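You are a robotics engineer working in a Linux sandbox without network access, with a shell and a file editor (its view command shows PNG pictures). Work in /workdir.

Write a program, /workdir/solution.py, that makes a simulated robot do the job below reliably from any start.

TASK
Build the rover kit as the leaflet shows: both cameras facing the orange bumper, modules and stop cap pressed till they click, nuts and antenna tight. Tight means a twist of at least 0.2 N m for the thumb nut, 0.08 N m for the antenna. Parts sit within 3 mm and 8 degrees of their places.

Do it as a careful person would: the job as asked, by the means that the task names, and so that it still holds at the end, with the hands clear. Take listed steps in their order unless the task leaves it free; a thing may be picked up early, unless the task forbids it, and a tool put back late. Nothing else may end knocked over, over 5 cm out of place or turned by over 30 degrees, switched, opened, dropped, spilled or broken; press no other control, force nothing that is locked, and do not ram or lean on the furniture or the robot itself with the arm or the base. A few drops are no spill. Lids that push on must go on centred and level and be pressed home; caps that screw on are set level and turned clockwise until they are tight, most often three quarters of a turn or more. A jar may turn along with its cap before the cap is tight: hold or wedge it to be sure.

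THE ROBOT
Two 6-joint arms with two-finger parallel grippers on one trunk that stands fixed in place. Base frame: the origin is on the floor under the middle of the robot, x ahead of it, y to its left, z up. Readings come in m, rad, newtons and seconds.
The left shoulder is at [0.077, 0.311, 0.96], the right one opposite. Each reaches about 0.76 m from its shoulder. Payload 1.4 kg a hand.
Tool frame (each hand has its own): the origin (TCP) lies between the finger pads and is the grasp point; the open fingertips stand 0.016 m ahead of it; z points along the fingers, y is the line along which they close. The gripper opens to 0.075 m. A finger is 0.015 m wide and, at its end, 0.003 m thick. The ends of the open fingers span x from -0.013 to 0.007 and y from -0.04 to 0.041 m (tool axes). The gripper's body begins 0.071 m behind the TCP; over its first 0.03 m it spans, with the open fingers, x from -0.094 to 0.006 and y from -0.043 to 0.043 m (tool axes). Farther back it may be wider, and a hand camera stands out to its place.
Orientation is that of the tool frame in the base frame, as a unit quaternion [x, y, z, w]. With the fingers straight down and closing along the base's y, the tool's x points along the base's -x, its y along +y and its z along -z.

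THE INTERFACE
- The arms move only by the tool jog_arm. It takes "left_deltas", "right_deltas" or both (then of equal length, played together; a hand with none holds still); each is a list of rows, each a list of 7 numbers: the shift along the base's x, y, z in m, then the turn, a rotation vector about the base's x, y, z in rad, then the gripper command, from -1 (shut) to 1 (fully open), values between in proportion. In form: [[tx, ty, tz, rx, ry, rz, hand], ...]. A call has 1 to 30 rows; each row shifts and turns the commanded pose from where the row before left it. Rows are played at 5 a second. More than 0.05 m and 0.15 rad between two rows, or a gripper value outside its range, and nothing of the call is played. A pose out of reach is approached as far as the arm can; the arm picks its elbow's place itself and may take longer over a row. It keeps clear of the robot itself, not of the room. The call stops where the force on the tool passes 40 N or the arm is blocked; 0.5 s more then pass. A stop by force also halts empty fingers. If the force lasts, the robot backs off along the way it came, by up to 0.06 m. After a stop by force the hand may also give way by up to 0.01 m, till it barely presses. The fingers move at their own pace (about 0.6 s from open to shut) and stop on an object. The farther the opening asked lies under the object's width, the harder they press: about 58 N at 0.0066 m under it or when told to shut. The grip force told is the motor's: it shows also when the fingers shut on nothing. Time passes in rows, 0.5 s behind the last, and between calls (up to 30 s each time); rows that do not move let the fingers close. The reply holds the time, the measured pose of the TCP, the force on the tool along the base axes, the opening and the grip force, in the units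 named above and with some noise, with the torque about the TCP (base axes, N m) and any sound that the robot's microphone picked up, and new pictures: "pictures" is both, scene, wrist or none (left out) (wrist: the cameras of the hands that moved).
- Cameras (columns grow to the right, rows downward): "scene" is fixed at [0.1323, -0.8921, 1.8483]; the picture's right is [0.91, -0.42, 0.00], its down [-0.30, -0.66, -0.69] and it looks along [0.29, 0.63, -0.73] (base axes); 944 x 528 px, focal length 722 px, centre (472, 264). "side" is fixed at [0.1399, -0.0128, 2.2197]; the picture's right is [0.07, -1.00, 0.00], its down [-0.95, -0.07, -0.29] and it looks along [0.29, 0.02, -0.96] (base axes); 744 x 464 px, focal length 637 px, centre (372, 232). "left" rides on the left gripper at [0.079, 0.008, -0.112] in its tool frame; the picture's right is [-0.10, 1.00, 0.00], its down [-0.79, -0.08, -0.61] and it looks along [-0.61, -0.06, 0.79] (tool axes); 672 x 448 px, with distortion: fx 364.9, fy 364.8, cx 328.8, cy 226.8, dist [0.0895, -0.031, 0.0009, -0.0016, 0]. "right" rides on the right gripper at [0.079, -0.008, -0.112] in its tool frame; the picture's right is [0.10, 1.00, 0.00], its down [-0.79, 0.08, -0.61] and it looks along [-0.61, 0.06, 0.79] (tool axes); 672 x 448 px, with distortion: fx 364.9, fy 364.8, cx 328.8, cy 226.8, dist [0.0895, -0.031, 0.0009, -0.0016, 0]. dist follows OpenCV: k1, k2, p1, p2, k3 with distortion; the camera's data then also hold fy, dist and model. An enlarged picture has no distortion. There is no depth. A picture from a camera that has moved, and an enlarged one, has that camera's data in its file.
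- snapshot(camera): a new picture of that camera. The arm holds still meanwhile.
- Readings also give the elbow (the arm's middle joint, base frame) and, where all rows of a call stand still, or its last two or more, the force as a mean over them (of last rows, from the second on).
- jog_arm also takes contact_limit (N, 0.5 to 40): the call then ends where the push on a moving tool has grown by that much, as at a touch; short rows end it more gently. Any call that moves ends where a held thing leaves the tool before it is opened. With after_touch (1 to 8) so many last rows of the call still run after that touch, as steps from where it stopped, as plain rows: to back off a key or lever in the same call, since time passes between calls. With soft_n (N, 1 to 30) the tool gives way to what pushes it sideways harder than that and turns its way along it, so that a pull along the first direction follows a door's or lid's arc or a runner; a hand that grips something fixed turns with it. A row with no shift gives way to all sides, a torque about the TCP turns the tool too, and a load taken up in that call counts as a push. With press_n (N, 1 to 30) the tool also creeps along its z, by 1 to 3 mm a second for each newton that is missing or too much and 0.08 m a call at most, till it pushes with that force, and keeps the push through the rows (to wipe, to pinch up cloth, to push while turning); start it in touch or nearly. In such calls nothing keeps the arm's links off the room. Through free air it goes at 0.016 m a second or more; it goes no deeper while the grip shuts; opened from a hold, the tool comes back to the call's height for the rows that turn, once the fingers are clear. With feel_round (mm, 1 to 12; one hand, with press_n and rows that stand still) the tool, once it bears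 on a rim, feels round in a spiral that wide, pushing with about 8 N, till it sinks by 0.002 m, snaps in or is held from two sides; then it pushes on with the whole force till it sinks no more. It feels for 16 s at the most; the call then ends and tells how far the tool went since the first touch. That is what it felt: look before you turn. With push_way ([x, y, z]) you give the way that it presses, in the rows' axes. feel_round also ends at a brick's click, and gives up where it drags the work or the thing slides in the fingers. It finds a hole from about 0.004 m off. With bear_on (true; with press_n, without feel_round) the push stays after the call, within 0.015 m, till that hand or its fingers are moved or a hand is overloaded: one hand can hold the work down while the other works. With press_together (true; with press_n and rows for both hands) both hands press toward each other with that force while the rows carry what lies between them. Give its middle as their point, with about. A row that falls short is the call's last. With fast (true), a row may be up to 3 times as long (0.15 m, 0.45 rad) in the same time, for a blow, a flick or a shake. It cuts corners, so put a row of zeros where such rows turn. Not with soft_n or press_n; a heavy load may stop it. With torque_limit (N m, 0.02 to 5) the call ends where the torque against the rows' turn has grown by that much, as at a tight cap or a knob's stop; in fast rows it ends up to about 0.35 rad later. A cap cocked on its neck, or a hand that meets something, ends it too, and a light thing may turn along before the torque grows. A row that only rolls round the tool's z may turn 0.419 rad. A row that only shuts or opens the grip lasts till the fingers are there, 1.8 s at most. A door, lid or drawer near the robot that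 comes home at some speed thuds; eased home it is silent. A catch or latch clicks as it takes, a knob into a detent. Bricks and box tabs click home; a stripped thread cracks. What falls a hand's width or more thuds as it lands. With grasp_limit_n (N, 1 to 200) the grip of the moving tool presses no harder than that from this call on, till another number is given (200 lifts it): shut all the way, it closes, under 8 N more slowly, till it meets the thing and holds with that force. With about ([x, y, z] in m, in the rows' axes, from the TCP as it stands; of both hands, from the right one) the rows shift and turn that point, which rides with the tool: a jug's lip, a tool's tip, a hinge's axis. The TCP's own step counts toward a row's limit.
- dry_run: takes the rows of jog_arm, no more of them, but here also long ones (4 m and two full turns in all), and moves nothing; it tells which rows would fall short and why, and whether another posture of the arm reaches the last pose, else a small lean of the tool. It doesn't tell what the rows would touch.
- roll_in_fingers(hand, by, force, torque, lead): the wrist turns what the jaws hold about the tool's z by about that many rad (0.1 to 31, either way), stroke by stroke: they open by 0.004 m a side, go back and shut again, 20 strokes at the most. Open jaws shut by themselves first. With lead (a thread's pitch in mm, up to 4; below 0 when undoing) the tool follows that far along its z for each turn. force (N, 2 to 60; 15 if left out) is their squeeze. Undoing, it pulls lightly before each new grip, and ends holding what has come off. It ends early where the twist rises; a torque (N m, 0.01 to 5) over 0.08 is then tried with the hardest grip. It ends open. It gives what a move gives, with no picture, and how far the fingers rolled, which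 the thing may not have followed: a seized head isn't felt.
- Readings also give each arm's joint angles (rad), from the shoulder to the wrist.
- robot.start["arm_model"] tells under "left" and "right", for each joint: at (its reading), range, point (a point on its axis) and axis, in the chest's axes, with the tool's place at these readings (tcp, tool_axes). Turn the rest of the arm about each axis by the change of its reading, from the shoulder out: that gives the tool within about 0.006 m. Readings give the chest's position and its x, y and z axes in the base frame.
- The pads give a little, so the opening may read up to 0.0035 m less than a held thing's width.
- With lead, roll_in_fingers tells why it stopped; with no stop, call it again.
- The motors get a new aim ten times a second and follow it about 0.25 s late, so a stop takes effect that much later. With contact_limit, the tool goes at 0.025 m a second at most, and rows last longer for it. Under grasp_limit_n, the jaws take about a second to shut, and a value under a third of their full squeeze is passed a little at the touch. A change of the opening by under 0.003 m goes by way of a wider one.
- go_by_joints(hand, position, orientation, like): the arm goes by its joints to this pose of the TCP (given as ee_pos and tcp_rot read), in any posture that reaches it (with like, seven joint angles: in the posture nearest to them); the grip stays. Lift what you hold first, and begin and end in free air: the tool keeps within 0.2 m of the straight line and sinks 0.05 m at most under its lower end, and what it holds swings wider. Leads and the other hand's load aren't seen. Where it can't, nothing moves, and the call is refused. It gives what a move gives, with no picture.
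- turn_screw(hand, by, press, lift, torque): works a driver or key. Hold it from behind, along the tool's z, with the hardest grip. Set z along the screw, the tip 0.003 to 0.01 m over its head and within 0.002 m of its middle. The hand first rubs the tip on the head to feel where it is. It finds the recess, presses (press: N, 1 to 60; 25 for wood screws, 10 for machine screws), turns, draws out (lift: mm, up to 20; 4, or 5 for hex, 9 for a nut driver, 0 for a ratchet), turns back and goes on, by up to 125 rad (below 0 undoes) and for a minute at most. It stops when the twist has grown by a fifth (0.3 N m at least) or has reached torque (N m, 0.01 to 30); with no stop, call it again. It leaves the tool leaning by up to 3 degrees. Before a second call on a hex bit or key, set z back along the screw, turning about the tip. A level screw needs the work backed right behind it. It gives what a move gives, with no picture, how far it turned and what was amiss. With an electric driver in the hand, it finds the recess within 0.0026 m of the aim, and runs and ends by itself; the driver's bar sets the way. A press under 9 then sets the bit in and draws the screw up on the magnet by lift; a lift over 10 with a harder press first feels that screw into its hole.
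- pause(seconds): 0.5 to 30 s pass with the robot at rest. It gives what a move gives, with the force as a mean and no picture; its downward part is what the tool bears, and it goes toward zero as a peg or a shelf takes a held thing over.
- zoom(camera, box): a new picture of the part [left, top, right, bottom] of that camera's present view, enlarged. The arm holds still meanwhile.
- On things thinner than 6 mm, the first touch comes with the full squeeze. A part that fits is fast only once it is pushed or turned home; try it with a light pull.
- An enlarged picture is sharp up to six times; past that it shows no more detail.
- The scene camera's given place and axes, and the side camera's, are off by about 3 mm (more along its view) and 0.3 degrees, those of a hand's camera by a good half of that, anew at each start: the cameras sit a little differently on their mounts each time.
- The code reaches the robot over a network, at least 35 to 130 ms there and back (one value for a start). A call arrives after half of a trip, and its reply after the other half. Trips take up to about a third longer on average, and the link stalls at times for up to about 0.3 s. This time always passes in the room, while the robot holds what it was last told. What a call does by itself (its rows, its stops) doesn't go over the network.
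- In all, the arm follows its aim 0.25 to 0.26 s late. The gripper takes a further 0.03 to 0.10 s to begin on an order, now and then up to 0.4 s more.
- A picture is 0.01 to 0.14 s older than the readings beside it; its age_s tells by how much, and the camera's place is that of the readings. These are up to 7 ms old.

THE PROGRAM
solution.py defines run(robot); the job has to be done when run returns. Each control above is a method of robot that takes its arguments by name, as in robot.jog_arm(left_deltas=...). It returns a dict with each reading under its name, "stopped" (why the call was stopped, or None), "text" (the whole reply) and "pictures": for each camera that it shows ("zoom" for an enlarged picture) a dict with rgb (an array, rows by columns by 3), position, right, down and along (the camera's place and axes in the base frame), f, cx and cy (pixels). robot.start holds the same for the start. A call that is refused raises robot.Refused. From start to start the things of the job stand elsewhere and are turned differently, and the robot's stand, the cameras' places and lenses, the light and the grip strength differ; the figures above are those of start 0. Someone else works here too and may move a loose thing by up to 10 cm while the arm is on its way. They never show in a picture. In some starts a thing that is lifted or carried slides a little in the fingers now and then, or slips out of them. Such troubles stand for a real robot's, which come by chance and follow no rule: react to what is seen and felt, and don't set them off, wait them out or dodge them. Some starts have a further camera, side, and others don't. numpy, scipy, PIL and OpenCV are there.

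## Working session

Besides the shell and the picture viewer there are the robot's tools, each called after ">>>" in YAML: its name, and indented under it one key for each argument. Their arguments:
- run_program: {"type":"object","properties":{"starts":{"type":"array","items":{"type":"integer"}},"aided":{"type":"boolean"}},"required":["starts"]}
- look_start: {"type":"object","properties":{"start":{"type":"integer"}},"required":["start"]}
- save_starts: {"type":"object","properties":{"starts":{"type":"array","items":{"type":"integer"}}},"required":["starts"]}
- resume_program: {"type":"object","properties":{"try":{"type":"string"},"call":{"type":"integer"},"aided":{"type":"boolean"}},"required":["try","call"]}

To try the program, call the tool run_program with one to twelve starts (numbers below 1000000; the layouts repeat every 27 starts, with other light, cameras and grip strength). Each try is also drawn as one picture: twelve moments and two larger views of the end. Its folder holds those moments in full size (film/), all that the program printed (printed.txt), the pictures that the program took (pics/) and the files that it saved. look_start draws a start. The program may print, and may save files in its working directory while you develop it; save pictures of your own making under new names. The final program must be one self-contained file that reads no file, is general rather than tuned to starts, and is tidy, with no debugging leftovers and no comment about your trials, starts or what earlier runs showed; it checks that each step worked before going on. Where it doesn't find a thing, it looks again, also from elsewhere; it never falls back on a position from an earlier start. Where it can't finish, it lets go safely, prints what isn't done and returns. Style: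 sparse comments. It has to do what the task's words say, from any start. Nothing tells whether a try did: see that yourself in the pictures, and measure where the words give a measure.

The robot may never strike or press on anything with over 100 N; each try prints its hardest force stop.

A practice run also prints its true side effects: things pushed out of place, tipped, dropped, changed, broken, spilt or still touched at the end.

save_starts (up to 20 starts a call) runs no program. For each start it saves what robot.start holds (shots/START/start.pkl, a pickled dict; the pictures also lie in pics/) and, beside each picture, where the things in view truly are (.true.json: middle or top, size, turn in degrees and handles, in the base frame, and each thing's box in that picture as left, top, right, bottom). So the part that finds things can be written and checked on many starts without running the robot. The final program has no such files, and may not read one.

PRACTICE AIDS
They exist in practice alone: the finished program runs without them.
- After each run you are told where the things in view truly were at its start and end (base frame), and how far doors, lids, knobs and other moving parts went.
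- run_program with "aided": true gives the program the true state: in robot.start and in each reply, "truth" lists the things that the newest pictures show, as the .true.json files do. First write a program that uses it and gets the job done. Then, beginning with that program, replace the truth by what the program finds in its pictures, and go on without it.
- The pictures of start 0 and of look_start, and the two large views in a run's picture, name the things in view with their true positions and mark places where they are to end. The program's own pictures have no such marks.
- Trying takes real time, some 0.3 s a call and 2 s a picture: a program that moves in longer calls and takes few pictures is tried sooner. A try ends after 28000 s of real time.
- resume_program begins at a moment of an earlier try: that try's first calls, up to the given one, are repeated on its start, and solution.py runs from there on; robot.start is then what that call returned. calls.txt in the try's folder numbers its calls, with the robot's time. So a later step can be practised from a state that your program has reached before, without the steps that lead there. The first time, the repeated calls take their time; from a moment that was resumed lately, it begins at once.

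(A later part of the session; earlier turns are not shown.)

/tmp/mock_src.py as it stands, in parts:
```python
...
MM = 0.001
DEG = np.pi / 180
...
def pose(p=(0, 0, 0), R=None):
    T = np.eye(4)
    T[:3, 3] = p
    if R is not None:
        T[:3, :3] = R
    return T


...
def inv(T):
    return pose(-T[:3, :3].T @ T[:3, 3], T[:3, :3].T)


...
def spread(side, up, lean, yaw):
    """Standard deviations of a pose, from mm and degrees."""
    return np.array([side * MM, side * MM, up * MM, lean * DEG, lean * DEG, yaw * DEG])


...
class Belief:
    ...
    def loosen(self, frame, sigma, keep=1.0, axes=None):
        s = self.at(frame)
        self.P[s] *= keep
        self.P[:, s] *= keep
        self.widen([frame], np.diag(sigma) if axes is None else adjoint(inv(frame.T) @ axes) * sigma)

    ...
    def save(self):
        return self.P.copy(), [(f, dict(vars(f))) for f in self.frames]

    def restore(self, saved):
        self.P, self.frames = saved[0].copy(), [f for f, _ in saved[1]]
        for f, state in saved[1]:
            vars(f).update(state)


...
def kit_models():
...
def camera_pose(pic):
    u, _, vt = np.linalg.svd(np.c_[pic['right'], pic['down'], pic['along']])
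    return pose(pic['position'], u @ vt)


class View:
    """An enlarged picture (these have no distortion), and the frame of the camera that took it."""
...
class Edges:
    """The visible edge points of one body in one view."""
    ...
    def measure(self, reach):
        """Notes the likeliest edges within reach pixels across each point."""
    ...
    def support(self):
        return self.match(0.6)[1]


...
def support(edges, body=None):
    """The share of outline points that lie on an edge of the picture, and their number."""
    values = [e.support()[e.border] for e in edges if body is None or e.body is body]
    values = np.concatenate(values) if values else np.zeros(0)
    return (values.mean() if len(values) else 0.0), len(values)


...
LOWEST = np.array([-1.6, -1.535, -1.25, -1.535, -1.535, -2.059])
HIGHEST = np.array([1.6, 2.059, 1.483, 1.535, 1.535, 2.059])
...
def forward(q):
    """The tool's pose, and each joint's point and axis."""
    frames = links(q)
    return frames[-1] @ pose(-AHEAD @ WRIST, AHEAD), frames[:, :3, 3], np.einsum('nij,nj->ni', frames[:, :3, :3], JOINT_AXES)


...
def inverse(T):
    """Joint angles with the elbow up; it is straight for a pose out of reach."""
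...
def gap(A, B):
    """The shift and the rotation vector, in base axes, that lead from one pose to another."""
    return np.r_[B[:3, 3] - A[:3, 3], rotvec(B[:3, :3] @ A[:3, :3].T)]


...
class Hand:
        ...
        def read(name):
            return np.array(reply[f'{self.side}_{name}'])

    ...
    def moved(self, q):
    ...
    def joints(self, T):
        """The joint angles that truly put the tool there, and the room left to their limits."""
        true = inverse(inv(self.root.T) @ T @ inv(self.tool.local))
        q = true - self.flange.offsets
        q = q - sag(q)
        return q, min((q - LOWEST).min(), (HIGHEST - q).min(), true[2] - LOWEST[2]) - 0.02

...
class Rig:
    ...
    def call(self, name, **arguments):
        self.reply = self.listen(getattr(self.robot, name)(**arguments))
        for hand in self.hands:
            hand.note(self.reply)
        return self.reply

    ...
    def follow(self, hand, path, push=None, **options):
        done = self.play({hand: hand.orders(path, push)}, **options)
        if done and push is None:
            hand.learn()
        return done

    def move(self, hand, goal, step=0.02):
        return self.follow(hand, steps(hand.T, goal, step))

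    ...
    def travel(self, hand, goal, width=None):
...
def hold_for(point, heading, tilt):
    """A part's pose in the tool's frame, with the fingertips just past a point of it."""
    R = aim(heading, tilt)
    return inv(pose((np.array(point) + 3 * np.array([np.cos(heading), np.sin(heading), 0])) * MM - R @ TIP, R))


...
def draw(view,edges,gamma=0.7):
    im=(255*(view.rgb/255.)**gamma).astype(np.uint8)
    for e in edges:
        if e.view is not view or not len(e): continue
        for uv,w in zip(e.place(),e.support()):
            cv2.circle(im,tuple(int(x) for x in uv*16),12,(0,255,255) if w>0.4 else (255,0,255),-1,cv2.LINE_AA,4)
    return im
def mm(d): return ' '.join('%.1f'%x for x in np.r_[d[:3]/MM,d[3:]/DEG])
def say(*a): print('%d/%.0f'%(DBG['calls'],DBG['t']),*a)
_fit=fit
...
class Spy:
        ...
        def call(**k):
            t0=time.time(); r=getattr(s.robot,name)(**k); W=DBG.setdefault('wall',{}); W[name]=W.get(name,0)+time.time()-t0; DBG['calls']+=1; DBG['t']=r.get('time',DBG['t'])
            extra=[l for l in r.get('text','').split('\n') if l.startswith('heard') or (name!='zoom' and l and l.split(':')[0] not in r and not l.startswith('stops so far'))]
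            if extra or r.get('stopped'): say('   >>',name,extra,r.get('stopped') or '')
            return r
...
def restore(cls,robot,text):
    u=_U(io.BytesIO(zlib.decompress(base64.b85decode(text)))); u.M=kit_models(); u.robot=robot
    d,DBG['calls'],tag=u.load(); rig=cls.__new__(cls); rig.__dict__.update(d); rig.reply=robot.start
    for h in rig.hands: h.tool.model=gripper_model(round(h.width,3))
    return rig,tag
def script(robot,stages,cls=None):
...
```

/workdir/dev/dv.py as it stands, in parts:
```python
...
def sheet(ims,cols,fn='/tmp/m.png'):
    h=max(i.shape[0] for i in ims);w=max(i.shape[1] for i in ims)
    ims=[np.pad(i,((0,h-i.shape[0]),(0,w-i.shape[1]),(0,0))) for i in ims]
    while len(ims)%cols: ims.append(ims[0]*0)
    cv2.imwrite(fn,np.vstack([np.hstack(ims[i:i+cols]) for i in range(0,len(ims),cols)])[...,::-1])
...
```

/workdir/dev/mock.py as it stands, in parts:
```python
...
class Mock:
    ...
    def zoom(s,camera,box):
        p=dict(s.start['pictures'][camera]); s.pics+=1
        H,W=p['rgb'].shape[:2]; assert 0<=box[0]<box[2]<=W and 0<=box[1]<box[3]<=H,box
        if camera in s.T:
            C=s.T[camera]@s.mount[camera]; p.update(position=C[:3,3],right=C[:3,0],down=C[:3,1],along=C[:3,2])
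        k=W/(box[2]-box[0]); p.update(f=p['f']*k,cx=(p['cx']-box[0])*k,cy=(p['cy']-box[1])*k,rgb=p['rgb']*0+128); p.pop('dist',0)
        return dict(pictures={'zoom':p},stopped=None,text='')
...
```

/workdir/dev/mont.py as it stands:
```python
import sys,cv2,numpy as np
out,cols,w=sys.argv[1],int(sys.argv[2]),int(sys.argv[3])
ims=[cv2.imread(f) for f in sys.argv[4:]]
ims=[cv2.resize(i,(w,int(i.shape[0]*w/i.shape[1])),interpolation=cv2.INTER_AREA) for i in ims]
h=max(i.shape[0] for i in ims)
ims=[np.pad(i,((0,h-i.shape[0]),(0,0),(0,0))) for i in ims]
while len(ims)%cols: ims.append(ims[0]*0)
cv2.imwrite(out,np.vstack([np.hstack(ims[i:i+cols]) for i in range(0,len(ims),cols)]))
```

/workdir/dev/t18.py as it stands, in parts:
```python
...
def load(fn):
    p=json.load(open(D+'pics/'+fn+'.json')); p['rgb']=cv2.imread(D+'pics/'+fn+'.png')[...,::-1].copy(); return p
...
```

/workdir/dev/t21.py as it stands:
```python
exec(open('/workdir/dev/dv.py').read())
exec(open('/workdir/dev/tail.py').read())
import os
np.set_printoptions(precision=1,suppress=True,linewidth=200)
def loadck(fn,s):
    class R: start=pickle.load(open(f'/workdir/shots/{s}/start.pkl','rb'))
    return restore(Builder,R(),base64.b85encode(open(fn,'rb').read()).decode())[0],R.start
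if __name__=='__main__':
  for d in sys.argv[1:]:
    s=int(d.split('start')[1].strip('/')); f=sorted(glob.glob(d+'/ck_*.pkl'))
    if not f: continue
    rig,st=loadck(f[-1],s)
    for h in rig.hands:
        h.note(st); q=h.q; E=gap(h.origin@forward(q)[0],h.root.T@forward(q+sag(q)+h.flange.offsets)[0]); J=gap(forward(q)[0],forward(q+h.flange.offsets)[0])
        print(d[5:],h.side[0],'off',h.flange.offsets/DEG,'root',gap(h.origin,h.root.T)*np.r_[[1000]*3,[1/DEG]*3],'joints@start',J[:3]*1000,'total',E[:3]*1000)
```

View /tmp/m.png

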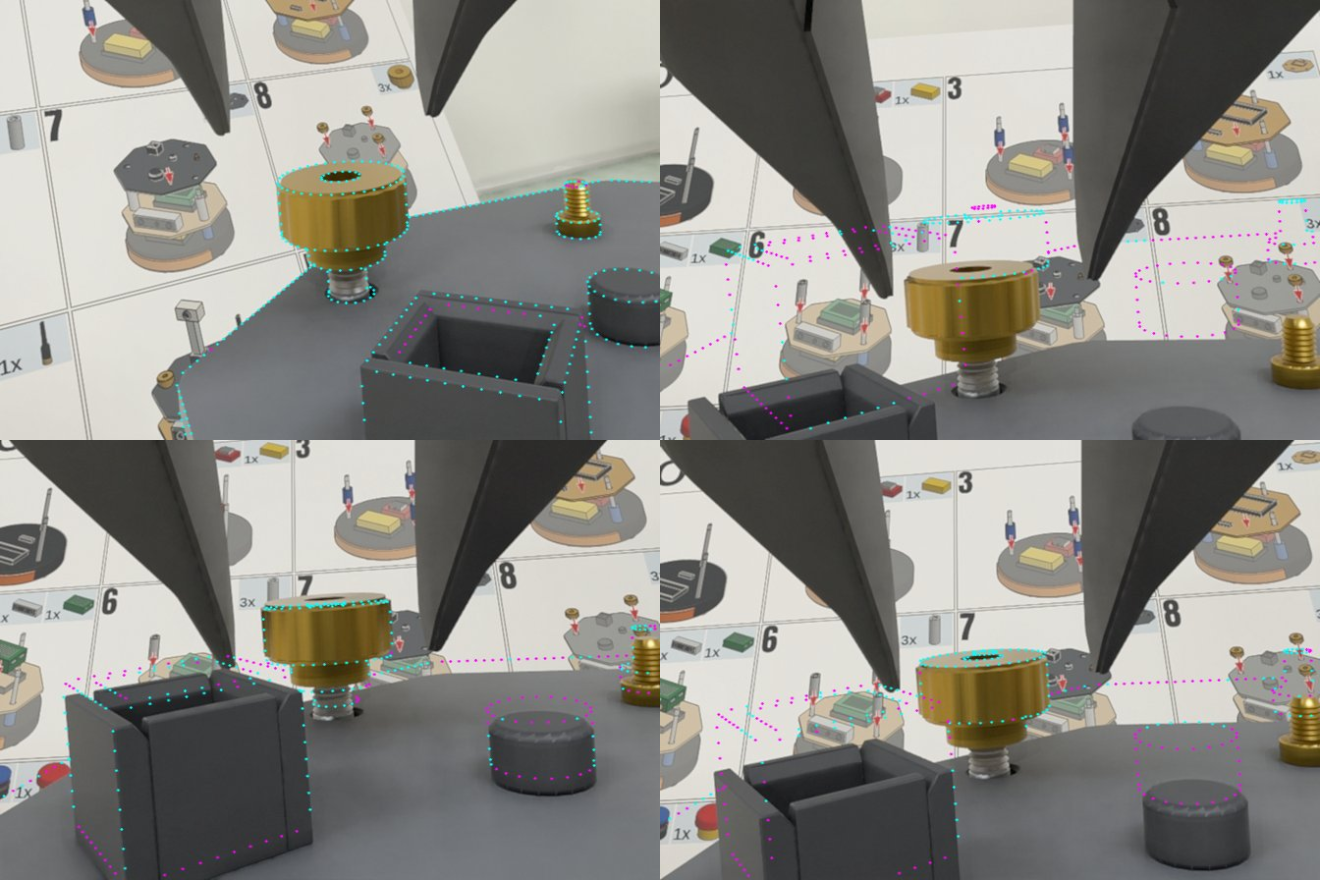

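```bash
cd /workdir/dev; cat > res.py <<'EOF'
# residual of the arm model for hand pictures: res.py RUN START CKCALL call call ...
exec(open('/workdir/dev/t21.py').read().split("if __name__")[0])
def picmap(D):
    calls=[int(l.split()[0]) for l in open(D+'calls.txt') if l.strip().endswith('zoom')]
    pics=sorted((f for f in glob.glob(D+'pics/*_zoom.json')),key=lambda f:int(os.path.basename(f).split('_')[0]))
    assert len(calls)==len(pics),(len(calls),len(pics))
    return dict(zip(calls,pics))
def loadpic(fn):
    p=json.load(open(fn)); p['rgb']=cv2.imread(fn[:-4]+'png')[...,::-1].copy(); return p
def which(rig,p):
    T=camera_pose(p)
    for n,c in rig.cameras.items():
        if n in('scene','side') and np.linalg.norm(c.frame.T[:3,3]-T[:3,3])<0.05: return n
    best=None
    for h in rig.hands:
        A=inv(h.origin)@T@inv(h.mount); q=inverse(A); e=np.linalg.norm(gap(forward(q)[0],A))+max(0,(LOWEST-q).max(),(q-HIGHEST).max())+0.01*np.linalg.norm(A[:2,3])
        if best is None or e<best[0]: best=e,h.side
    return best[1]
if __name__=='__main__':
    run,s,ck=sys.argv[1],int(sys.argv[2]),int(sys.argv[3]); D=f'/workdir/runs/{run}_start{s}/'
    rig,st=loadck(D+'ck_%04d.pkl'%ck,s); M=picmap(D); ims=[]
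    side=sys.argv[4]; h=getattr(rig,side); print('offsets',h.flange.offsets/DEG)
    for c in sys.argv[5:]:
        p=loadpic(M[int(c)]); keep=rig.belief.save(); q0=h.q
        A=inv(h.origin)@camera_pose(p)@inv(h.mount)
        h.moved(inverse(A)); v=View(p,h.camera,rig.cameras[side].gain)
        T0=h.T; sc=[b for b in rig.parts]
        prior=[Edges(v,b,sc) for b in sc]; prior=[e for e in prior if len(e)>5]; [e.measure(3) for e in prior]
        a=draw(v,prior)
        rig.belief.loosen(h.tool,spread(5,5,1.5,1.5))
        e=_fit(rig.belief,[v],rig.parts,sc+[h.tool],6000); b=draw(v,e)
        print(c,'age',p['age_s'],'q',h.q/DEG,'ik',mm(gap(forward(h.q)[0],A)),'sup %.2f'%support(e)[0],'err',mm(gap(T0,h.T)))
        ims+=[a[::-1,::-1],b[::-1,::-1]]; rig.belief.restore(keep); h.q=q0
    sheet([cv2.resize(i,None,fx=.7,fy=.7) for i in ims],2 if len(ims)<8 else 4)
EOF
OMP_NUM_THREADS=1 python res.py 019 1 365 left 419 422 431 439 448 455;  OMP_NUM_THREADS=1 python res.py 019 12 500 right 524 527 537 582 
```

```text
offsets [ 0.3  0.8 -0.3 -2.2 -1.7 -4.4]
419 age 0.12 q [-19.   56.4 -46.3  31.8  -2.2   7.1] ik 0.0 -0.0 0.0 0.0 0.0 -0.0 sup 0.72 err 0.3 -0.6 -0.9 -0.1 -0.1 -0.1
422 age 0.098 q [-24.9  68.5 -63.9  44.3  25.7 -18.7] ik 0.0 -0.0 0.0 0.0 -0.0 0.0 sup 0.29 err -3.3 -8.9 -1.7 1.4 -0.2 -0.2
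431 age 0.102 q [-24.9  65.6 -58.9  40.   26.1 -18.6] ik 0.0 -0.0 0.0 0.0 -0.0 -0.0 sup 0.74 err 1.1 0.5 2.8 -0.2 -0.5 -0.5
439 age 0.092 q [-25.1  65.7 -59.6  41.   26.4 -18.7] ik 0.0 0.0 0.0 0.0 0.0 0.0 sup 0.74 err 3.2 -0.5 8.4 -0.6 -1.1 -0.6
448 age 0.107 q [-24.9  65.1 -57.7  39.2  26.  -18.5] ik -0.0 0.0 -0.0 0.0 0.0 -0.0 sup 0.73 err 1.2 -0.0 2.7 -0.2 -0.5 -0.8
455 age 0.118 q [-24.9  66.9 -61.   42.2  26.2 -18.9] ik 0.0 -0.0 -0.0 0.0 0.0 -0.0 sup 0.71 err 5.3 -1.9 11.9 -0.8 -1.8 -0.8
offsets [ 0.5  0.6 -0.1  2.3 -1.4 -0.8]
524 age 0.029 q [ 25.   37.6 -10.2   4.2   1.4   1.4] ik 0.0 0.0 -0.0 0.0 0.0 -0.0 sup 0.70 err -1.2 0.8 -0.6 0.1 -0.1 0.7
527 age 0.044 q [ 14.6  63.2 -57.2  48.   51.4 -50.5] ik -0.0 0.0 0.0 0.0 0.0 0.0 sup 0.49 err -6.3 -6.6 -20.1 -1.3 3.2 1.8
537 age 0.052 q [ 14.5  63.4 -56.9  47.9  51.1 -50.2] ik 0.0 0.0 0.0 0.0 0.0 0.0 sup 0.64 err -9.6 -0.7 -17.4 -0.8 2.7 1.0
582 age 0.047 q [ 14.5  62.2 -52.1  44.8  51.3 -50. ] ik -0.0 0.0 0.0 -0.0 -0.0 -0.0 sup 0.70 err -3.8 2.2 -5.6 -0.3 0.9 1.3
```

View /tmp/m.png

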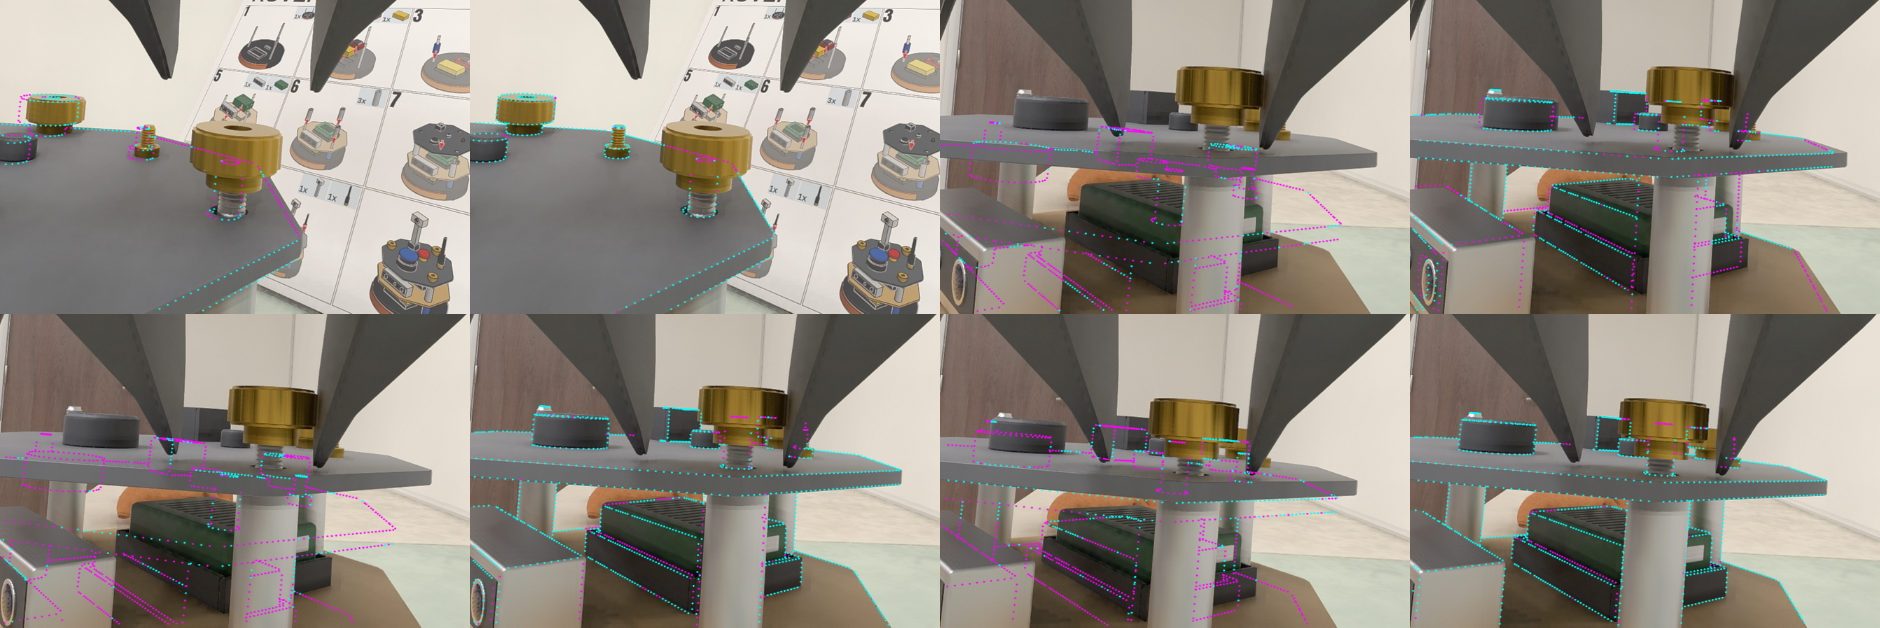

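```bash
cd /workdir/dev; cat mk.sh; cat e12.py; cat stop.py; cat > e14.py <<'EOF'
def run(robot):
    def go(rig):
        rig.models=kit_models(); rig.parts=[]; h=rig.left
        def sample_(goal,n=9):
            out=[]
            for i in range(n):
                pic=rig.robot.zoom(camera='left',box=[300,200,340,230])
                A=camera_pose(pic['pictures']['zoom'])@inv(h.mount)
                out.append('%.2f:%s'%(pic.get('time',0),mm(gap(goal,A))[:-12])); time.sleep(0.04)
            say('   '+' | '.join(out))
        for q3 in (-45,-57,-63):
            best=None
            for x in np.arange(0.55,0.8,0.001):
                P=np.array([x,0.09,1.0]); G=pose(P)@inv(hold_for((0,0,3.5),10*DEG,50*DEG)); q=h.joints(G)[0]
                if q[2]<q3*DEG: break
            arc=[pose(P)@inv(hold_for((0,0,3.5),a*DEG,50*DEG)) for a in np.arange(-46,11,8)]
            say('Q3',q3,[round(h.joints(G)[0][2]/DEG) for G in arc])
            rig.travel(h,arc[0]); rig.call('pause',seconds=1.0)
            rig.follow(h,arc[1:]); g=h.origin@forward(h.aimed)[0]; sample_(g)
            rig.call('pause',seconds=1.0); say('after pause',mm(gap(g,h.origin@forward(h.q)[0])))
            for k in range(3):
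                rig.move(h,arc[-1]); sample_(h.origin@forward(h.aimed)[0],4)
    script(robot,[('go',go)],Builder)
EOF
./mk.sh e14.py
```

```text
#!/bin/bash
cd /workdir; cat src/[a-y]_*.py dev/tail.py "${@/#/dev/}" > solution.py; python3 -m py_compile solution.py; date
def run(robot):
    names=[n for n,_ in Builder.steps(None and 0 or type('X',(),{'survey':0})())]
    stages=[('%d %s'%(i,n),(lambda i:lambda rig:list(rig.steps())[i][1]())(i)) for i,n in enumerate(names)]
    script(robot,stages[:STOP_AT]+[('finish',lambda rig:rig.finish()),('end',lambda rig:0)],Builder)
STOP_AT=None
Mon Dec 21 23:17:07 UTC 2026
```

>>> run_program:
  starts: [1]

```text
start 1: the program ran to its end; ended at 40 s after 84 calls; force stops 0; side effects: none; picture: runs/020_start1/film.png
truly, at the start (base frame, m): rover base middle [0.623, 0.044, 0.82], turned -94.0 degrees; short spacer middle [0.473, 0.202, 0.766], turned -92.0 degrees; long spacer middle [0.469, 0.067, 0.773], turned -92.0 degrees; short spacer middle [0.472, 0.157, 0.766], turned -92.0 degrees; long spacer middle [0.467, 0.022, 0.773], turned -92.0 degrees; short spacer middle [0.47, 0.112, 0.766], turned -92.0 degrees; long spacer middle [0.466, -0.023, 0.773], turned -92.0 degrees; plywood deck middle [0.668, 0.268, 0.764], turned -90.0 degrees; top deck middle [0.665, -0.2, 0.767], turned -87.0 degrees; rover battery middle [0.5, 0.32, 0.753], turned -89.0 degrees; rover computer middle [0.654, 0.417, 0.753], turned -97.0 degrees; camera mast middle [0.463, -0.121, 0.799], turned -92.0 degrees; motor driver middle [0.559, 0.427, 0.752], turned -57.0 degrees; stereo camera middle [0.442, -0.217, 0.753], turned -96.0 degrees; thumb nut middle [0.48, -0.311, 0.748], turned -157.0 degrees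; thumb nut middle [0.512, -0.365, 0.748], turned 166.0 degrees
truly, at the end (base frame, m): rover base middle [0.623, 0.044, 0.82], turned -94.0 degrees; short spacer middle [0.473, 0.202, 0.766], turned -92.0 degrees; long spacer middle [0.469, 0.067, 0.773], turned -92.0 degrees; short spacer middle [0.472, 0.157, 0.766], turned -92.0 degrees; long spacer middle [0.467, 0.022, 0.773], turned -92.0 degrees; short spacer middle [0.47, 0.112, 0.766], turned -92.0 degrees; long spacer middle [0.466, -0.023, 0.773], turned -92.0 degrees; plywood deck middle [0.668, 0.268, 0.764], turned -90.0 degrees; top deck middle [0.665, -0.2, 0.767], turned -87.0 degrees; rover battery middle [0.5, 0.32, 0.753], turned -89.0 degrees; rover computer middle [0.654, 0.417, 0.753], turned -97.0 degrees; camera mast middle [0.463, -0.121, 0.799], turned -92.0 degrees; motor driver middle [0.559, 0.427, 0.752], turned -57.0 degrees; stereo camera middle [0.442, -0.217, 0.753], turned -96.0 degrees; thumb nut middle [0.48, -0.311, 0.748], turned -157.0 degrees; thumb nut middle [0.512, -0.365, 0.748], turned 166.0 degrees
/26    0.00:-0.5 1.0 -7.7  | 0.00:-0.5 1.2 -8.0  | 0.00:-0.5 1.2 -8.0  | 0.00:-0.5 1.2 -8.1 
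56/26 Q3 -63 [-55, -46, -42, -40, -41, -44, -50, -64]
59/33     l move n 7 err -0.8 0.7 -5.9 0.6 1.1 -0.2 w 74.8
68/33    0.00:-0.0 0.6 -8.3  | 0.00:-0.5 1.0 -11.8  | 0.00:-0.3 0.6 -13.4  | 0.00:1.4 -0.8 -13.8  | 0.00:1.6 -1.3 -13.6 | 0.00:2.2 -1.2 -11.4  | 0.00:2.3 -1.1 -11.1  | 0.00:2.3 -1.1 -11.3  | 0.00:2.3 -1.1 -11.3 
69/36 after pause 0.7 -0.6 -13.3 0.8 1.5 0.1
70/37     l move n 1 err 1.3 -1.1 10.6 -0.8 -1.6 -0.1 w 74.8
74/37    0.00:2.0 -0.2 7.5 -0 | 0.00:1.2 -0.5 4.2 -0 | 0.00:1.1 -0.8 4.1 -0 | 0.00:1.1 -0.9 4.1 -0
75/38     l move n 1 err 0.2 -0.1 -0.9 0.1 0.2 0.2 w 74.8
79/38    0.00:1.0 -1.7 -0.9 | 0.00:-0.1 -3.1 -3.8  | 0.00:-0.0 -2.3 -4.8  | 0.00:0.3 -1.7 -4.9 
80/39     l move n 1 err -1.9 0.4 -5.3 0.2 0.4 -0.1 w 74.8
84/39    0.00:-0.5 -1.7 -1.7 -0 | 0.00:-0.1 -1.2 -1.1 -0 | 0.00:0.0 -1.1 -0.8 -0 | 0.00:0.1 -1.1 -0.8 -0
84/39 wall {'jog_arm': 29, 'pause': 12, 'zoom': 93} cpu 3
```

```bash
cd /workdir; cat runs/020_start1/printed.txt | cut -c1-260; cut -c1-60 runs/020_start1/calls.txt | sed -n 1,30p | tr '\n' ';'
```

```text
0/0 Q3 -45 [-39, -34, -31, -30, -30, -33, -38, -45]
3/8     l move n 7 err -0.8 0.5 -2.3 0.3 0.1 -0.3 w 74.8
12/8    0.00:0.2 0.4 -2.8  | 0.00:0.3 0.3 -2.8  | 0.00:0.3 0.4 -2.8  | 0.00:0.3 0.4 -2.8  | 0.00:0.3 0.4 -2.8  | 0.00:0.3 0.4 -2.8  | 0.00:0.3 0.4 -2.8  | 0.00:0.3 0.4 -2.8  | 0.00:0.3 0.4 -2.8 
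13/11 after pause -0.6 0.5 -2.4 0.3 0.1 -0.3
14/12     l move n 1 err -0.4 0.4 -0.8 0.3 -0.0 0.0 w 74.8
18/12    0.00:0.6 0.2 -1.3 0 | 0.00:0.6 0.2 -1.3 0 | 0.00:0.6 0.1 -1.3 0 | 0.00:0.6 0.1 -1.3 0
19/13     l move n 1 err -0.3 -1.1 -0.0 -0.2 0.1 -0.0 w 74.8
23/13    0.00:1.1 -0.4 -0.9  | 0.00:1.1 -0.4 -1.0  | 0.00:1.1 -0.4 -1.0  | 0.00:1.1 -0.4 -1.0 
24/14     l move n 1 err -0.1 0.1 -0.7 0.1 0.0 0.1 w 74.8
28/14    0.00:0.7 -0.2 -1.2  | 0.00:0.7 -0.2 -1.0  | 0.00:0.7 -0.2 -1.0  | 0.00:0.7 -0.2 -0.9 
28/14 Q3 -57 [-50, -43, -39, -38, -38, -41, -47, -58]
31/21     l move n 7 err -0.6 0.5 -1.5 -0.0 0.3 -0.1 w 74.8
40/21    0.00:0.5 0.5 -2.0  | 0.00:0.6 0.5 -1.8  | 0.00:0.6 0.6 -1.7  | 0.00:0.6 0.6 -1.7  | 0.00:0.6 0.6 -1.6  | 0.00:0.6 0.6 -1.6  | 0.00:0.6 0.6 -1.6  | 0.00:0.6 0.6 -1.7  | 0.00:0.6 0.6 -1.7 
41/23 after pause -0.5 0.5 -1.1 -0.0 0.2 -0.1
42/24     l move n 1 err -0.0 0.2 -0.2 -0.1 0.2 -0.1 w 74.8
46/24    0.00:1.0 -0.1 -1.0 - | 0.00:1.0 -0.1 -1.2  | 0.00:1.0 -0.2 -1.4  | 0.00:1.0 -0.2 -1.5 
47/25     l move n 1 err 0.5 0.0 3.4 -0.3 -0.4 -0.2 w 74.8
51/25    0.00:1.8 0.4 2.7 -0 | 0.00:1.8 0.4 2.8 -0 | 0.00:1.8 0.4 2.8 -0 | 0.00:1.8 0.4 2.8 -0
52/26     l move n 1 err -1.4 0.9 -7.0 0.3 0.5 0.0 w 74.8
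56/26    0.00:-0.5 1.0 -7.7  | 0.00:-0.5 1.2 -8.0  | 0.00:-0.5 1.2 -8.0  | 0.00:-0.5 1.2 -8.1 
56/26 Q3 -63 [-55, -46, -42, -40, -41, -44, -50, -64]
59/33     l move n 7 err -0.8 0.7 -5.9 0.6 1.1 -0.2 w 74.8
68/33    0.00:-0.0 0.6 -8.3  | 0.00:-0.5 1.0 -11.8  | 0.00:-0.3 0.6 -13.4  | 0.00:1.4 -0.8 -13.8  | 0.00:1.6 -1.3 -13.6 | 0.00:2.2 -1.2 -11.4  | 0.00:2.3 -1.1 -11.1  | 0.00:2.3 -1.1 -11.3  | 0.00:2.3 -1.1 -11.3 
69/36 after pause 0.7 -0.6 -13.3 0.8 1.5 0.1
70/37     l move n 1 err 1.3 -1.1 10.6 -0.8 -1.6 -0.1 w 74.8
74/37    0.00:2.0 -0.2 7.5 -0 | 0.00:1.2 -0.5 4.2 -0 | 0.00:1.1 -0.8 4.1 -0 | 0.00:1.1 -0.9 4.1 -0
75/38     l move n 1 err 0.2 -0.1 -0.9 0.1 0.2 0.2 w 74.8
79/38    0.00:1.0 -1.7 -0.9 | 0.00:-0.1 -3.1 -3.8  | 0.00:-0.0 -2.3 -4.8  | 0.00:0.3 -1.7 -4.9 
80/39     l move n 1 err -1.9 0.4 -5.3 0.2 0.4 -0.1 w 74.8
84/39    0.00:-0.5 -1.7 -1.7 -0 | 0.00:-0.1 -1.2 -1.1 -0 | 0.00:0.0 -1.1 -0.8 -0 | 0.00:0.1 -1.1 -0.8 -0
84/39 wall {'jog_arm': 29, 'pause': 12, 'zoom': 93} cpu 3
                                                                                                                                                                                                                                                                    
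1 4.7 s jog_arm;2 6.2 s pause;3 8.2 s jog_arm;4 8.3 s zoom;5 8.4 s zoom;6 8.5 s zoom;7 8.6 s zoom;8 8.7 s zoom;9 8.8 s zoom;10 8.9 s zoom;11 9.0 s zoom;12 9.1 s zoom;13 10.8 s pause;14 11.5 s jog_arm;15 11.6 s zoom;16 11.7 s zoom;17 11.8 s zoom;18 11.9 s zoom;19 12.7 s jog_arm;20 12.8 s zoom;21 12.9 s zoom;22 13.0 s zoom;23 13.1 s zoom;24 13.9 s jog_arm;25 13.9 s zoom;26 14.0 s zoom;27 14.1 s zoom;28 14.2 s zoom;29 17.2 s jog_arm;30 18.8 s pause;
```

```bash
cd /workdir/runs/019_start12; grep -n "track" printed.txt | sed -n 1,12p | cut -c1-120; ls film | head -20; python ../../dev/mont.py /tmp/m.png 2 800 $(ls v00[3-6]*.jpg | sed -n '1p;3p;8p;10p')
```

```text
44:31/50   track v[31] x1 base 0.72/551 | moved 0.1 0.4 0.0 -0.0 0.0 -0.0
46:34/55   track v[34] x1 base 0.74/466 | moved 0.1 -0.4 0.0 0.0 0.0 0.1
48:46/72   track v[45, 46] x1 base 0.75/1139 | moved 0.9 1.0 0.1 -0.0 -0.0 0.7
52:48/80   track v[48] x1 drive 0.88/78 | moved 1.0 0.2 0.0 0.0 0.0 -0.3
57:56/94   track v[55, 56] x1 base 0.76/534 drive 0.85/122 | moved -3.2 -2.1 0.8 0.3 -0.0 -0.0 | off -2.4 1.1 28.3 0.3 0
59:59/97   track v[58, 59] x1 base 0.71/534 drive 0.84/133 | moved 1.1 1.5 0.6 0.1 -0.1 0.1 | off 0.4 1.9 12.7 0.3 0.1 0
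61:62/99   track v[61, 62] x1 base 0.65/533 drive 0.81/132 | moved -0.1 0.5 -0.4 0.0 0.4 0.1 | off 0.6 0.9 12.2 -0.2 0.2
72:73/112   track v[72, 73] x1 base 0.77/506 drive 0.83/164 | moved 1.2 -1.1 3.1 -0.2 -0.1 -0.0 | off -0.4 -0.2 -0.0 0.0
75:75/119   track v[75] x1 base 0.58/165 batte 0.77/120 | moved 0.5 0.3 -0.0 -0.0 -0.0 -0.2
83:85/132   track v[84, 85] x1 base 0.71/855 rack 0.24/15 batte 0.75/158 | moved -0.6 -1.6 -0.1 0.1 -1.0 0.4 | off 0.7 1
85:88/134   track v[87, 88] x1 base 0.73/673 batte 0.76/167 | moved 0.1 0.4 0.3 0.1 0.0 -0.1 | off 1.8 -0.9 14.4 -0.1 0.
93:97/144   track v[96, 97] x1 base 0.74/690 batte 0.82/130 | moved 1.6 0.9 0.4 0.3 -0.8 -0.9 | off 0.3 0.1 -0.8 0.0 -0.
00_0s.png
01_57s.png
02_112s.png
03_177s.png
04_279s.png
05_448s.png
06_730s.png
07_908s.png
08_1122s.png
09_1387s.png
10_1709s.png
11_2078s.png
```

View /tmp/m.png

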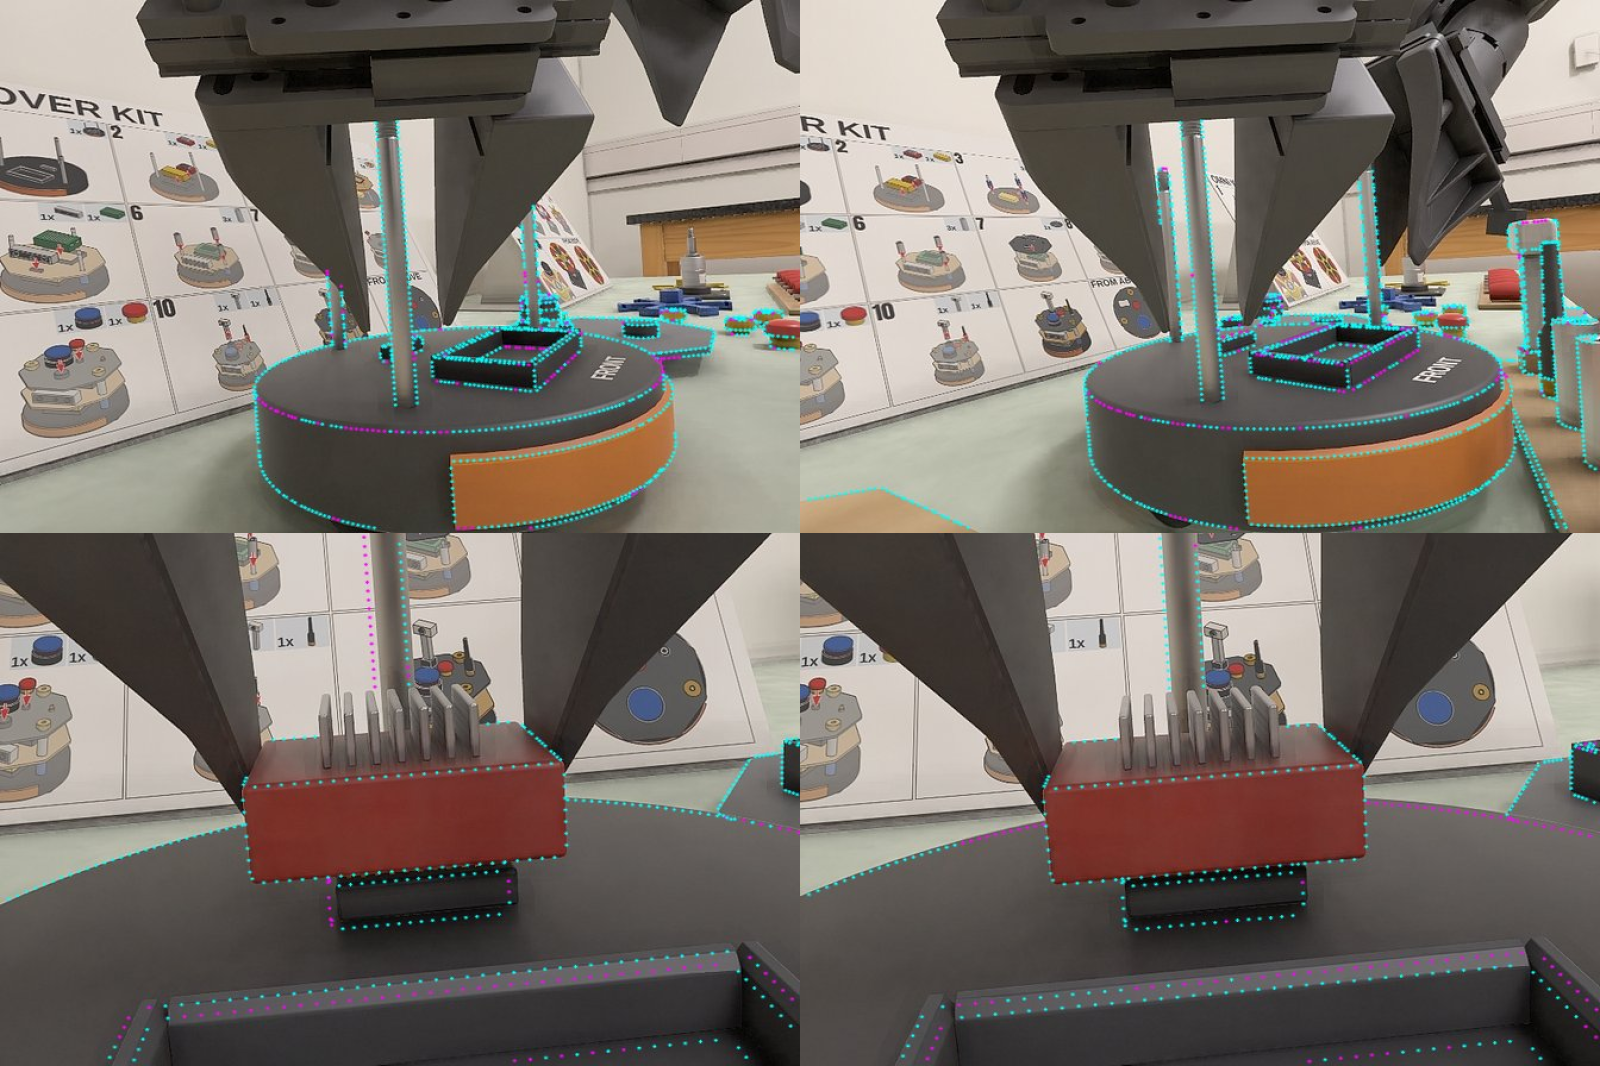

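```bash
cd /workdir/dev; cat > t30.py <<'EOF'
exec(open('/workdir/dev/dv.py').read())
L=[]
for f in glob.glob('/workdir/runs/019_start*/log.pkl'): L+=[dict(e,f=f) for e in pickle.load(open(f,'rb'))]
L=[e for e in L if e['push'] is None and e['ok']]
q3=np.array([e['q'][2]/DEG for e in L]); err=np.array([gap(forward(e['aimed'])[0],forward(e['q'])[0])[:3]/MM for e in L]); n=np.array([e['n'] for e in L])
q5=np.abs([e['q'][4]/DEG for e in L])
for lo,hi in ((-80,-62),(-62,-57),(-57,-52),(-52,-47),(-47,-42),(-42,-35),(-35,-25),(-25,-10),(-10,10),(10,90)):
    k=(q3>lo)&(q3<=hi); print(lo,hi,k.sum(),'rms',np.sqrt((err[k]**2).mean(0)).round(1),'p90',np.percentile(np.linalg.norm(err[k],axis=1),90).round(1) if k.any() else 0)
print('offset rms',np.sqrt(np.mean([e['offset']**2 for e in L],0))*1000)
for f in sorted({e['f'] for e in L}):
  for s in('left','right'):
    print(f[-16:-8],s,np.median([e['offset'] for e in L if e['f']==f and e['side']==s and e['q'][2]>-0.8],0)[:3]*1000, np.std([e['offset'] for e in L if e['f']==f and e['side']==s and e['q'][2]>-0.8],0)[:3]*1000)
EOF
python t30.py; cat mock.py
```

```text
-80 -62 94 rms [ 4.1  1.7 10.2] p90 19.0
-62 -57 57 rms [2.  1.1 4.9] p90 7.9
-57 -52 68 rms [1.4 0.9 3.4] p90 5.3
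-52 -47 21 rms [1.3 1.3 4.6] p90 4.2
-47 -42 14 rms [0.9 0.8 3.1] p90 4.7
-42 -35 46 rms [0.7 0.9 2.1] p90 3.4
-35 -25 44 rms [1.1 0.8 1.7] p90 3.0
-25 -10 52 rms [1.7 3.5 2.5] p90 2.9
-10 10 73 rms [1.1 1.6 3.4] p90 2.7
10 90 178 rms [1.2 0.8 1. ] p90 2.8
offset rms [2.4378 2.0041 3.7778 4.8607 9.4244 5.9046]
9_start1 left [ 1.0393  0.2768 -0.8038] [0.9591 0.548  1.394 ]
9_start1 right [-0.0426  0.0181 -0.0444] [0.5525 0.6407 0.6791]
_start10 left [-1.4298  0.4347 -1.0791] [0.6594 0.4131 0.7669]
_start10 right [-2.0097 -1.0364 -0.8818] [1.0031 0.3276 0.8001]
_start12 left [-0.3935 -0.8443 -1.3444] [0.8143 1.3267 1.0659]
_start12 right [ 0.8794  0.0906 -0.4567] [0.7543 0.7893 1.03  ]
9_start3 left [-0.4031  0.7845 -0.6269] [0.5731 0.567  0.7565]
9_start3 right [ 0.1078  1.0219 -0.6866] [0. 0. 0.]
9_start4 left [-1.1417 -0.0937 -0.1346] [0.654  0.4331 0.9686]
9_start4 right [-0.3006  0.2089 -0.5004] [0.4694 0.1593 0.0605]
9_start5 left [-1.2966 -0.2829 -0.3518] [0.5583 0.7407 1.1567]
9_start5 right [-1.9124  0.1972  0.6413] [1.615  3.6067 0.3134]
import sys,pickle,os,time
import numpy as np
src=open(os.environ.get('SRC','/workdir/solution.py')).read()
os.makedirs('/tmp/mock',exist_ok=True); os.chdir('/tmp/mock')
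exec(compile(src,'/workdir/solution.py','exec'))
STOP={}
wrap_method(Worker,'pick',lambda self,hand,part,G,width:STOP.update({hand.side:width}))
import json
N=int(sys.argv[1]); SKIP=int(sys.argv[2]) if len(sys.argv)>2 else 0
def _track(self,cameras,part,*a,**k):
    for c in cameras: self.picture(c,part.T[:3,3],0.2)
    if part.name in THREADS and part.parent is not None and not self.holder(part) and DBG.get('screwing'): part.put(DBG['screwing'].T)
    return 0.8
Finder.track=_track
wrap_method(Worker,'screw',lambda self,part,seat:DBG.update(screwing=seat),lambda *a:DBG.update(screwing=None))
def _sv(self):
    self.models=kit_models(); W=json.load(open('/workdir/dev/worlds.json'))[str(N)]
    if not any(n=='stop cap' for n,_ in W): W.append(('stop cap',flat(0.53,-0.21,BENCH)))
    for n,T in W:
        p=self.add(n,np.array(T))
        for small,x in RACK if n=='rack' else []: self.add(small,flat(x*MM,0,8*MM),p)
        if 'deck' in n: self.add('bars',shifted(p.T,-0.016*UP))
    self.stand_aside()
Finder.survey=_sv
STIFFNESS=STIFFNESS*1e6; FRICTION=FRICTION*0
Worker.wiggle=lambda self,hand,goal,*a:self.move(hand,shifted(goal,-0.003*UP))
wrap_method(Worker,'press',lambda self,*a:setattr(self,'clicked',os.environ.get('TAP') is None))
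_ck=checkpoint
def checkpoint(rig,tag):
    say('====',tag)
    if int(tag.split()[0])>=15 if tag[0].isdigit() else 0:
        os.makedirs(f'/tmp/mock/{N}',exist_ok=True); os.chdir(f'/tmp/mock/{N}'); _ck(rig,tag); os.rename('ck_%04d.pkl'%DBG['calls'],tag.split()[0]+'.pkl'); pickle.dump((rig.robot.robot.T,rig.robot.robot.w),open(tag.split()[0]+'.rob','wb'))
DBG['quiet']=True
class Mock:
    class Refused(Exception): pass
    def __init__(s,n):
        s.start=pickle.load(open(f'/workdir/shots/{n}/start.pkl','rb')); s.t=0; s.calls=0; s.pics=0
        s.T={h:pose(s.start[h+'_ee_pos'],Rotation.from_quat(s.start[h+'_tcp_rot']).as_matrix()) for h in('left','right')}
        s.mount={h:inv(s.T[h])@camera_pose(s.start['pictures'][h]) for h in s.T}; s.w={h:0.075 for h in s.T}
    def reply(s):
        r=dict(stopped=None,time=round(s.t,1),text='',pictures={}); s.calls+=1
        for h,T in s.T.items():
            g=1 if h=='left' else -1
            q=inverse(shifted(T,-np.array([0.06,0.3*g,0.96]))); m=min((q-LOWEST).min(),(HIGHEST-q).min())
            if m<0: print('OUT OF REACH',h,q,m)
            q=q*(-g,1,1,1,g,-g)+(0,0,np.pi/2,0,np.pi/2,0)
            r.update({h+'_ee_pos':list(T[:3,3]),h+'_tcp_rot':list(Rotation.from_matrix(T[:3,:3]).as_quat()),h+'_joint angles':list(np.insert(q,2,0)),h+'_grip_width':s.w[h],h+'_contact_force':[0,0,0],h+'_moment':[0,0,0],h+'_finger_force':0})
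        return r
    def jog_arm(s,**k):
        if k.get('press_n'): return dict(s.reply(),text='heard: snap')
        for h in s.T:
            rows=k.get(h+'_deltas',[]); assert len(rows)<=30
            for r in rows:
                assert np.linalg.norm(r[:3])<=0.05 and np.linalg.norm(r[3:6])<=0.15
                s.T[h]=pose(s.T[h][:3,3]+r[:3],turn(r[3:6])@s.T[h][:3,:3]); s.w[h]=max((r[6]+1)/2*0.075,STOP.get(h,0.008) if r[6]<-0.99 else 0)
        s.t+=0.5+0.2*max(len(k.get(h+'_deltas',[])) for h in s.T)
        r=s.reply()
        if k.get('torque_limit') and 'grasp_limit_n' not in k: r['stopped']='torque'
        return r
    def pause(s,seconds): s.t+=seconds; return s.reply()
    def zoom(s,camera,box):
        p=dict(s.start['pictures'][camera]); s.pics+=1
        H,W=p['rgb'].shape[:2]; assert 0<=box[0]<box[2]<=W and 0<=box[1]<box[3]<=H,box
        if camera in s.T:
            C=s.T[camera]@s.mount[camera]; p.update(position=C[:3,3],right=C[:3,0],down=C[:3,1],along=C[:3,2])
        k=W/(box[2]-box[0]); p.update(f=p['f']*k,cx=(p['cx']-box[0])*k,cy=(p['cy']-box[1])*k,rgb=p['rgb']*0+128); p.pop('dist',0)
        return dict(pictures={'zoom':p},stopped=None,text='')
if __name__=='__main__':
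    STOP_AT=None; m=Mock(N)
    if SKIP: CK=base64.b85encode(open(f'/tmp/mock/{N}/{SKIP}.pkl','rb').read()).decode(); m.T,m.w=pickle.load(open(f'/tmp/mock/{N}/{SKIP}.rob','rb'))
    t=time.time(); run(m); print('sim',m.t,'calls',m.calls,'pics',m.pics,'cpu',time.time()-t)
```

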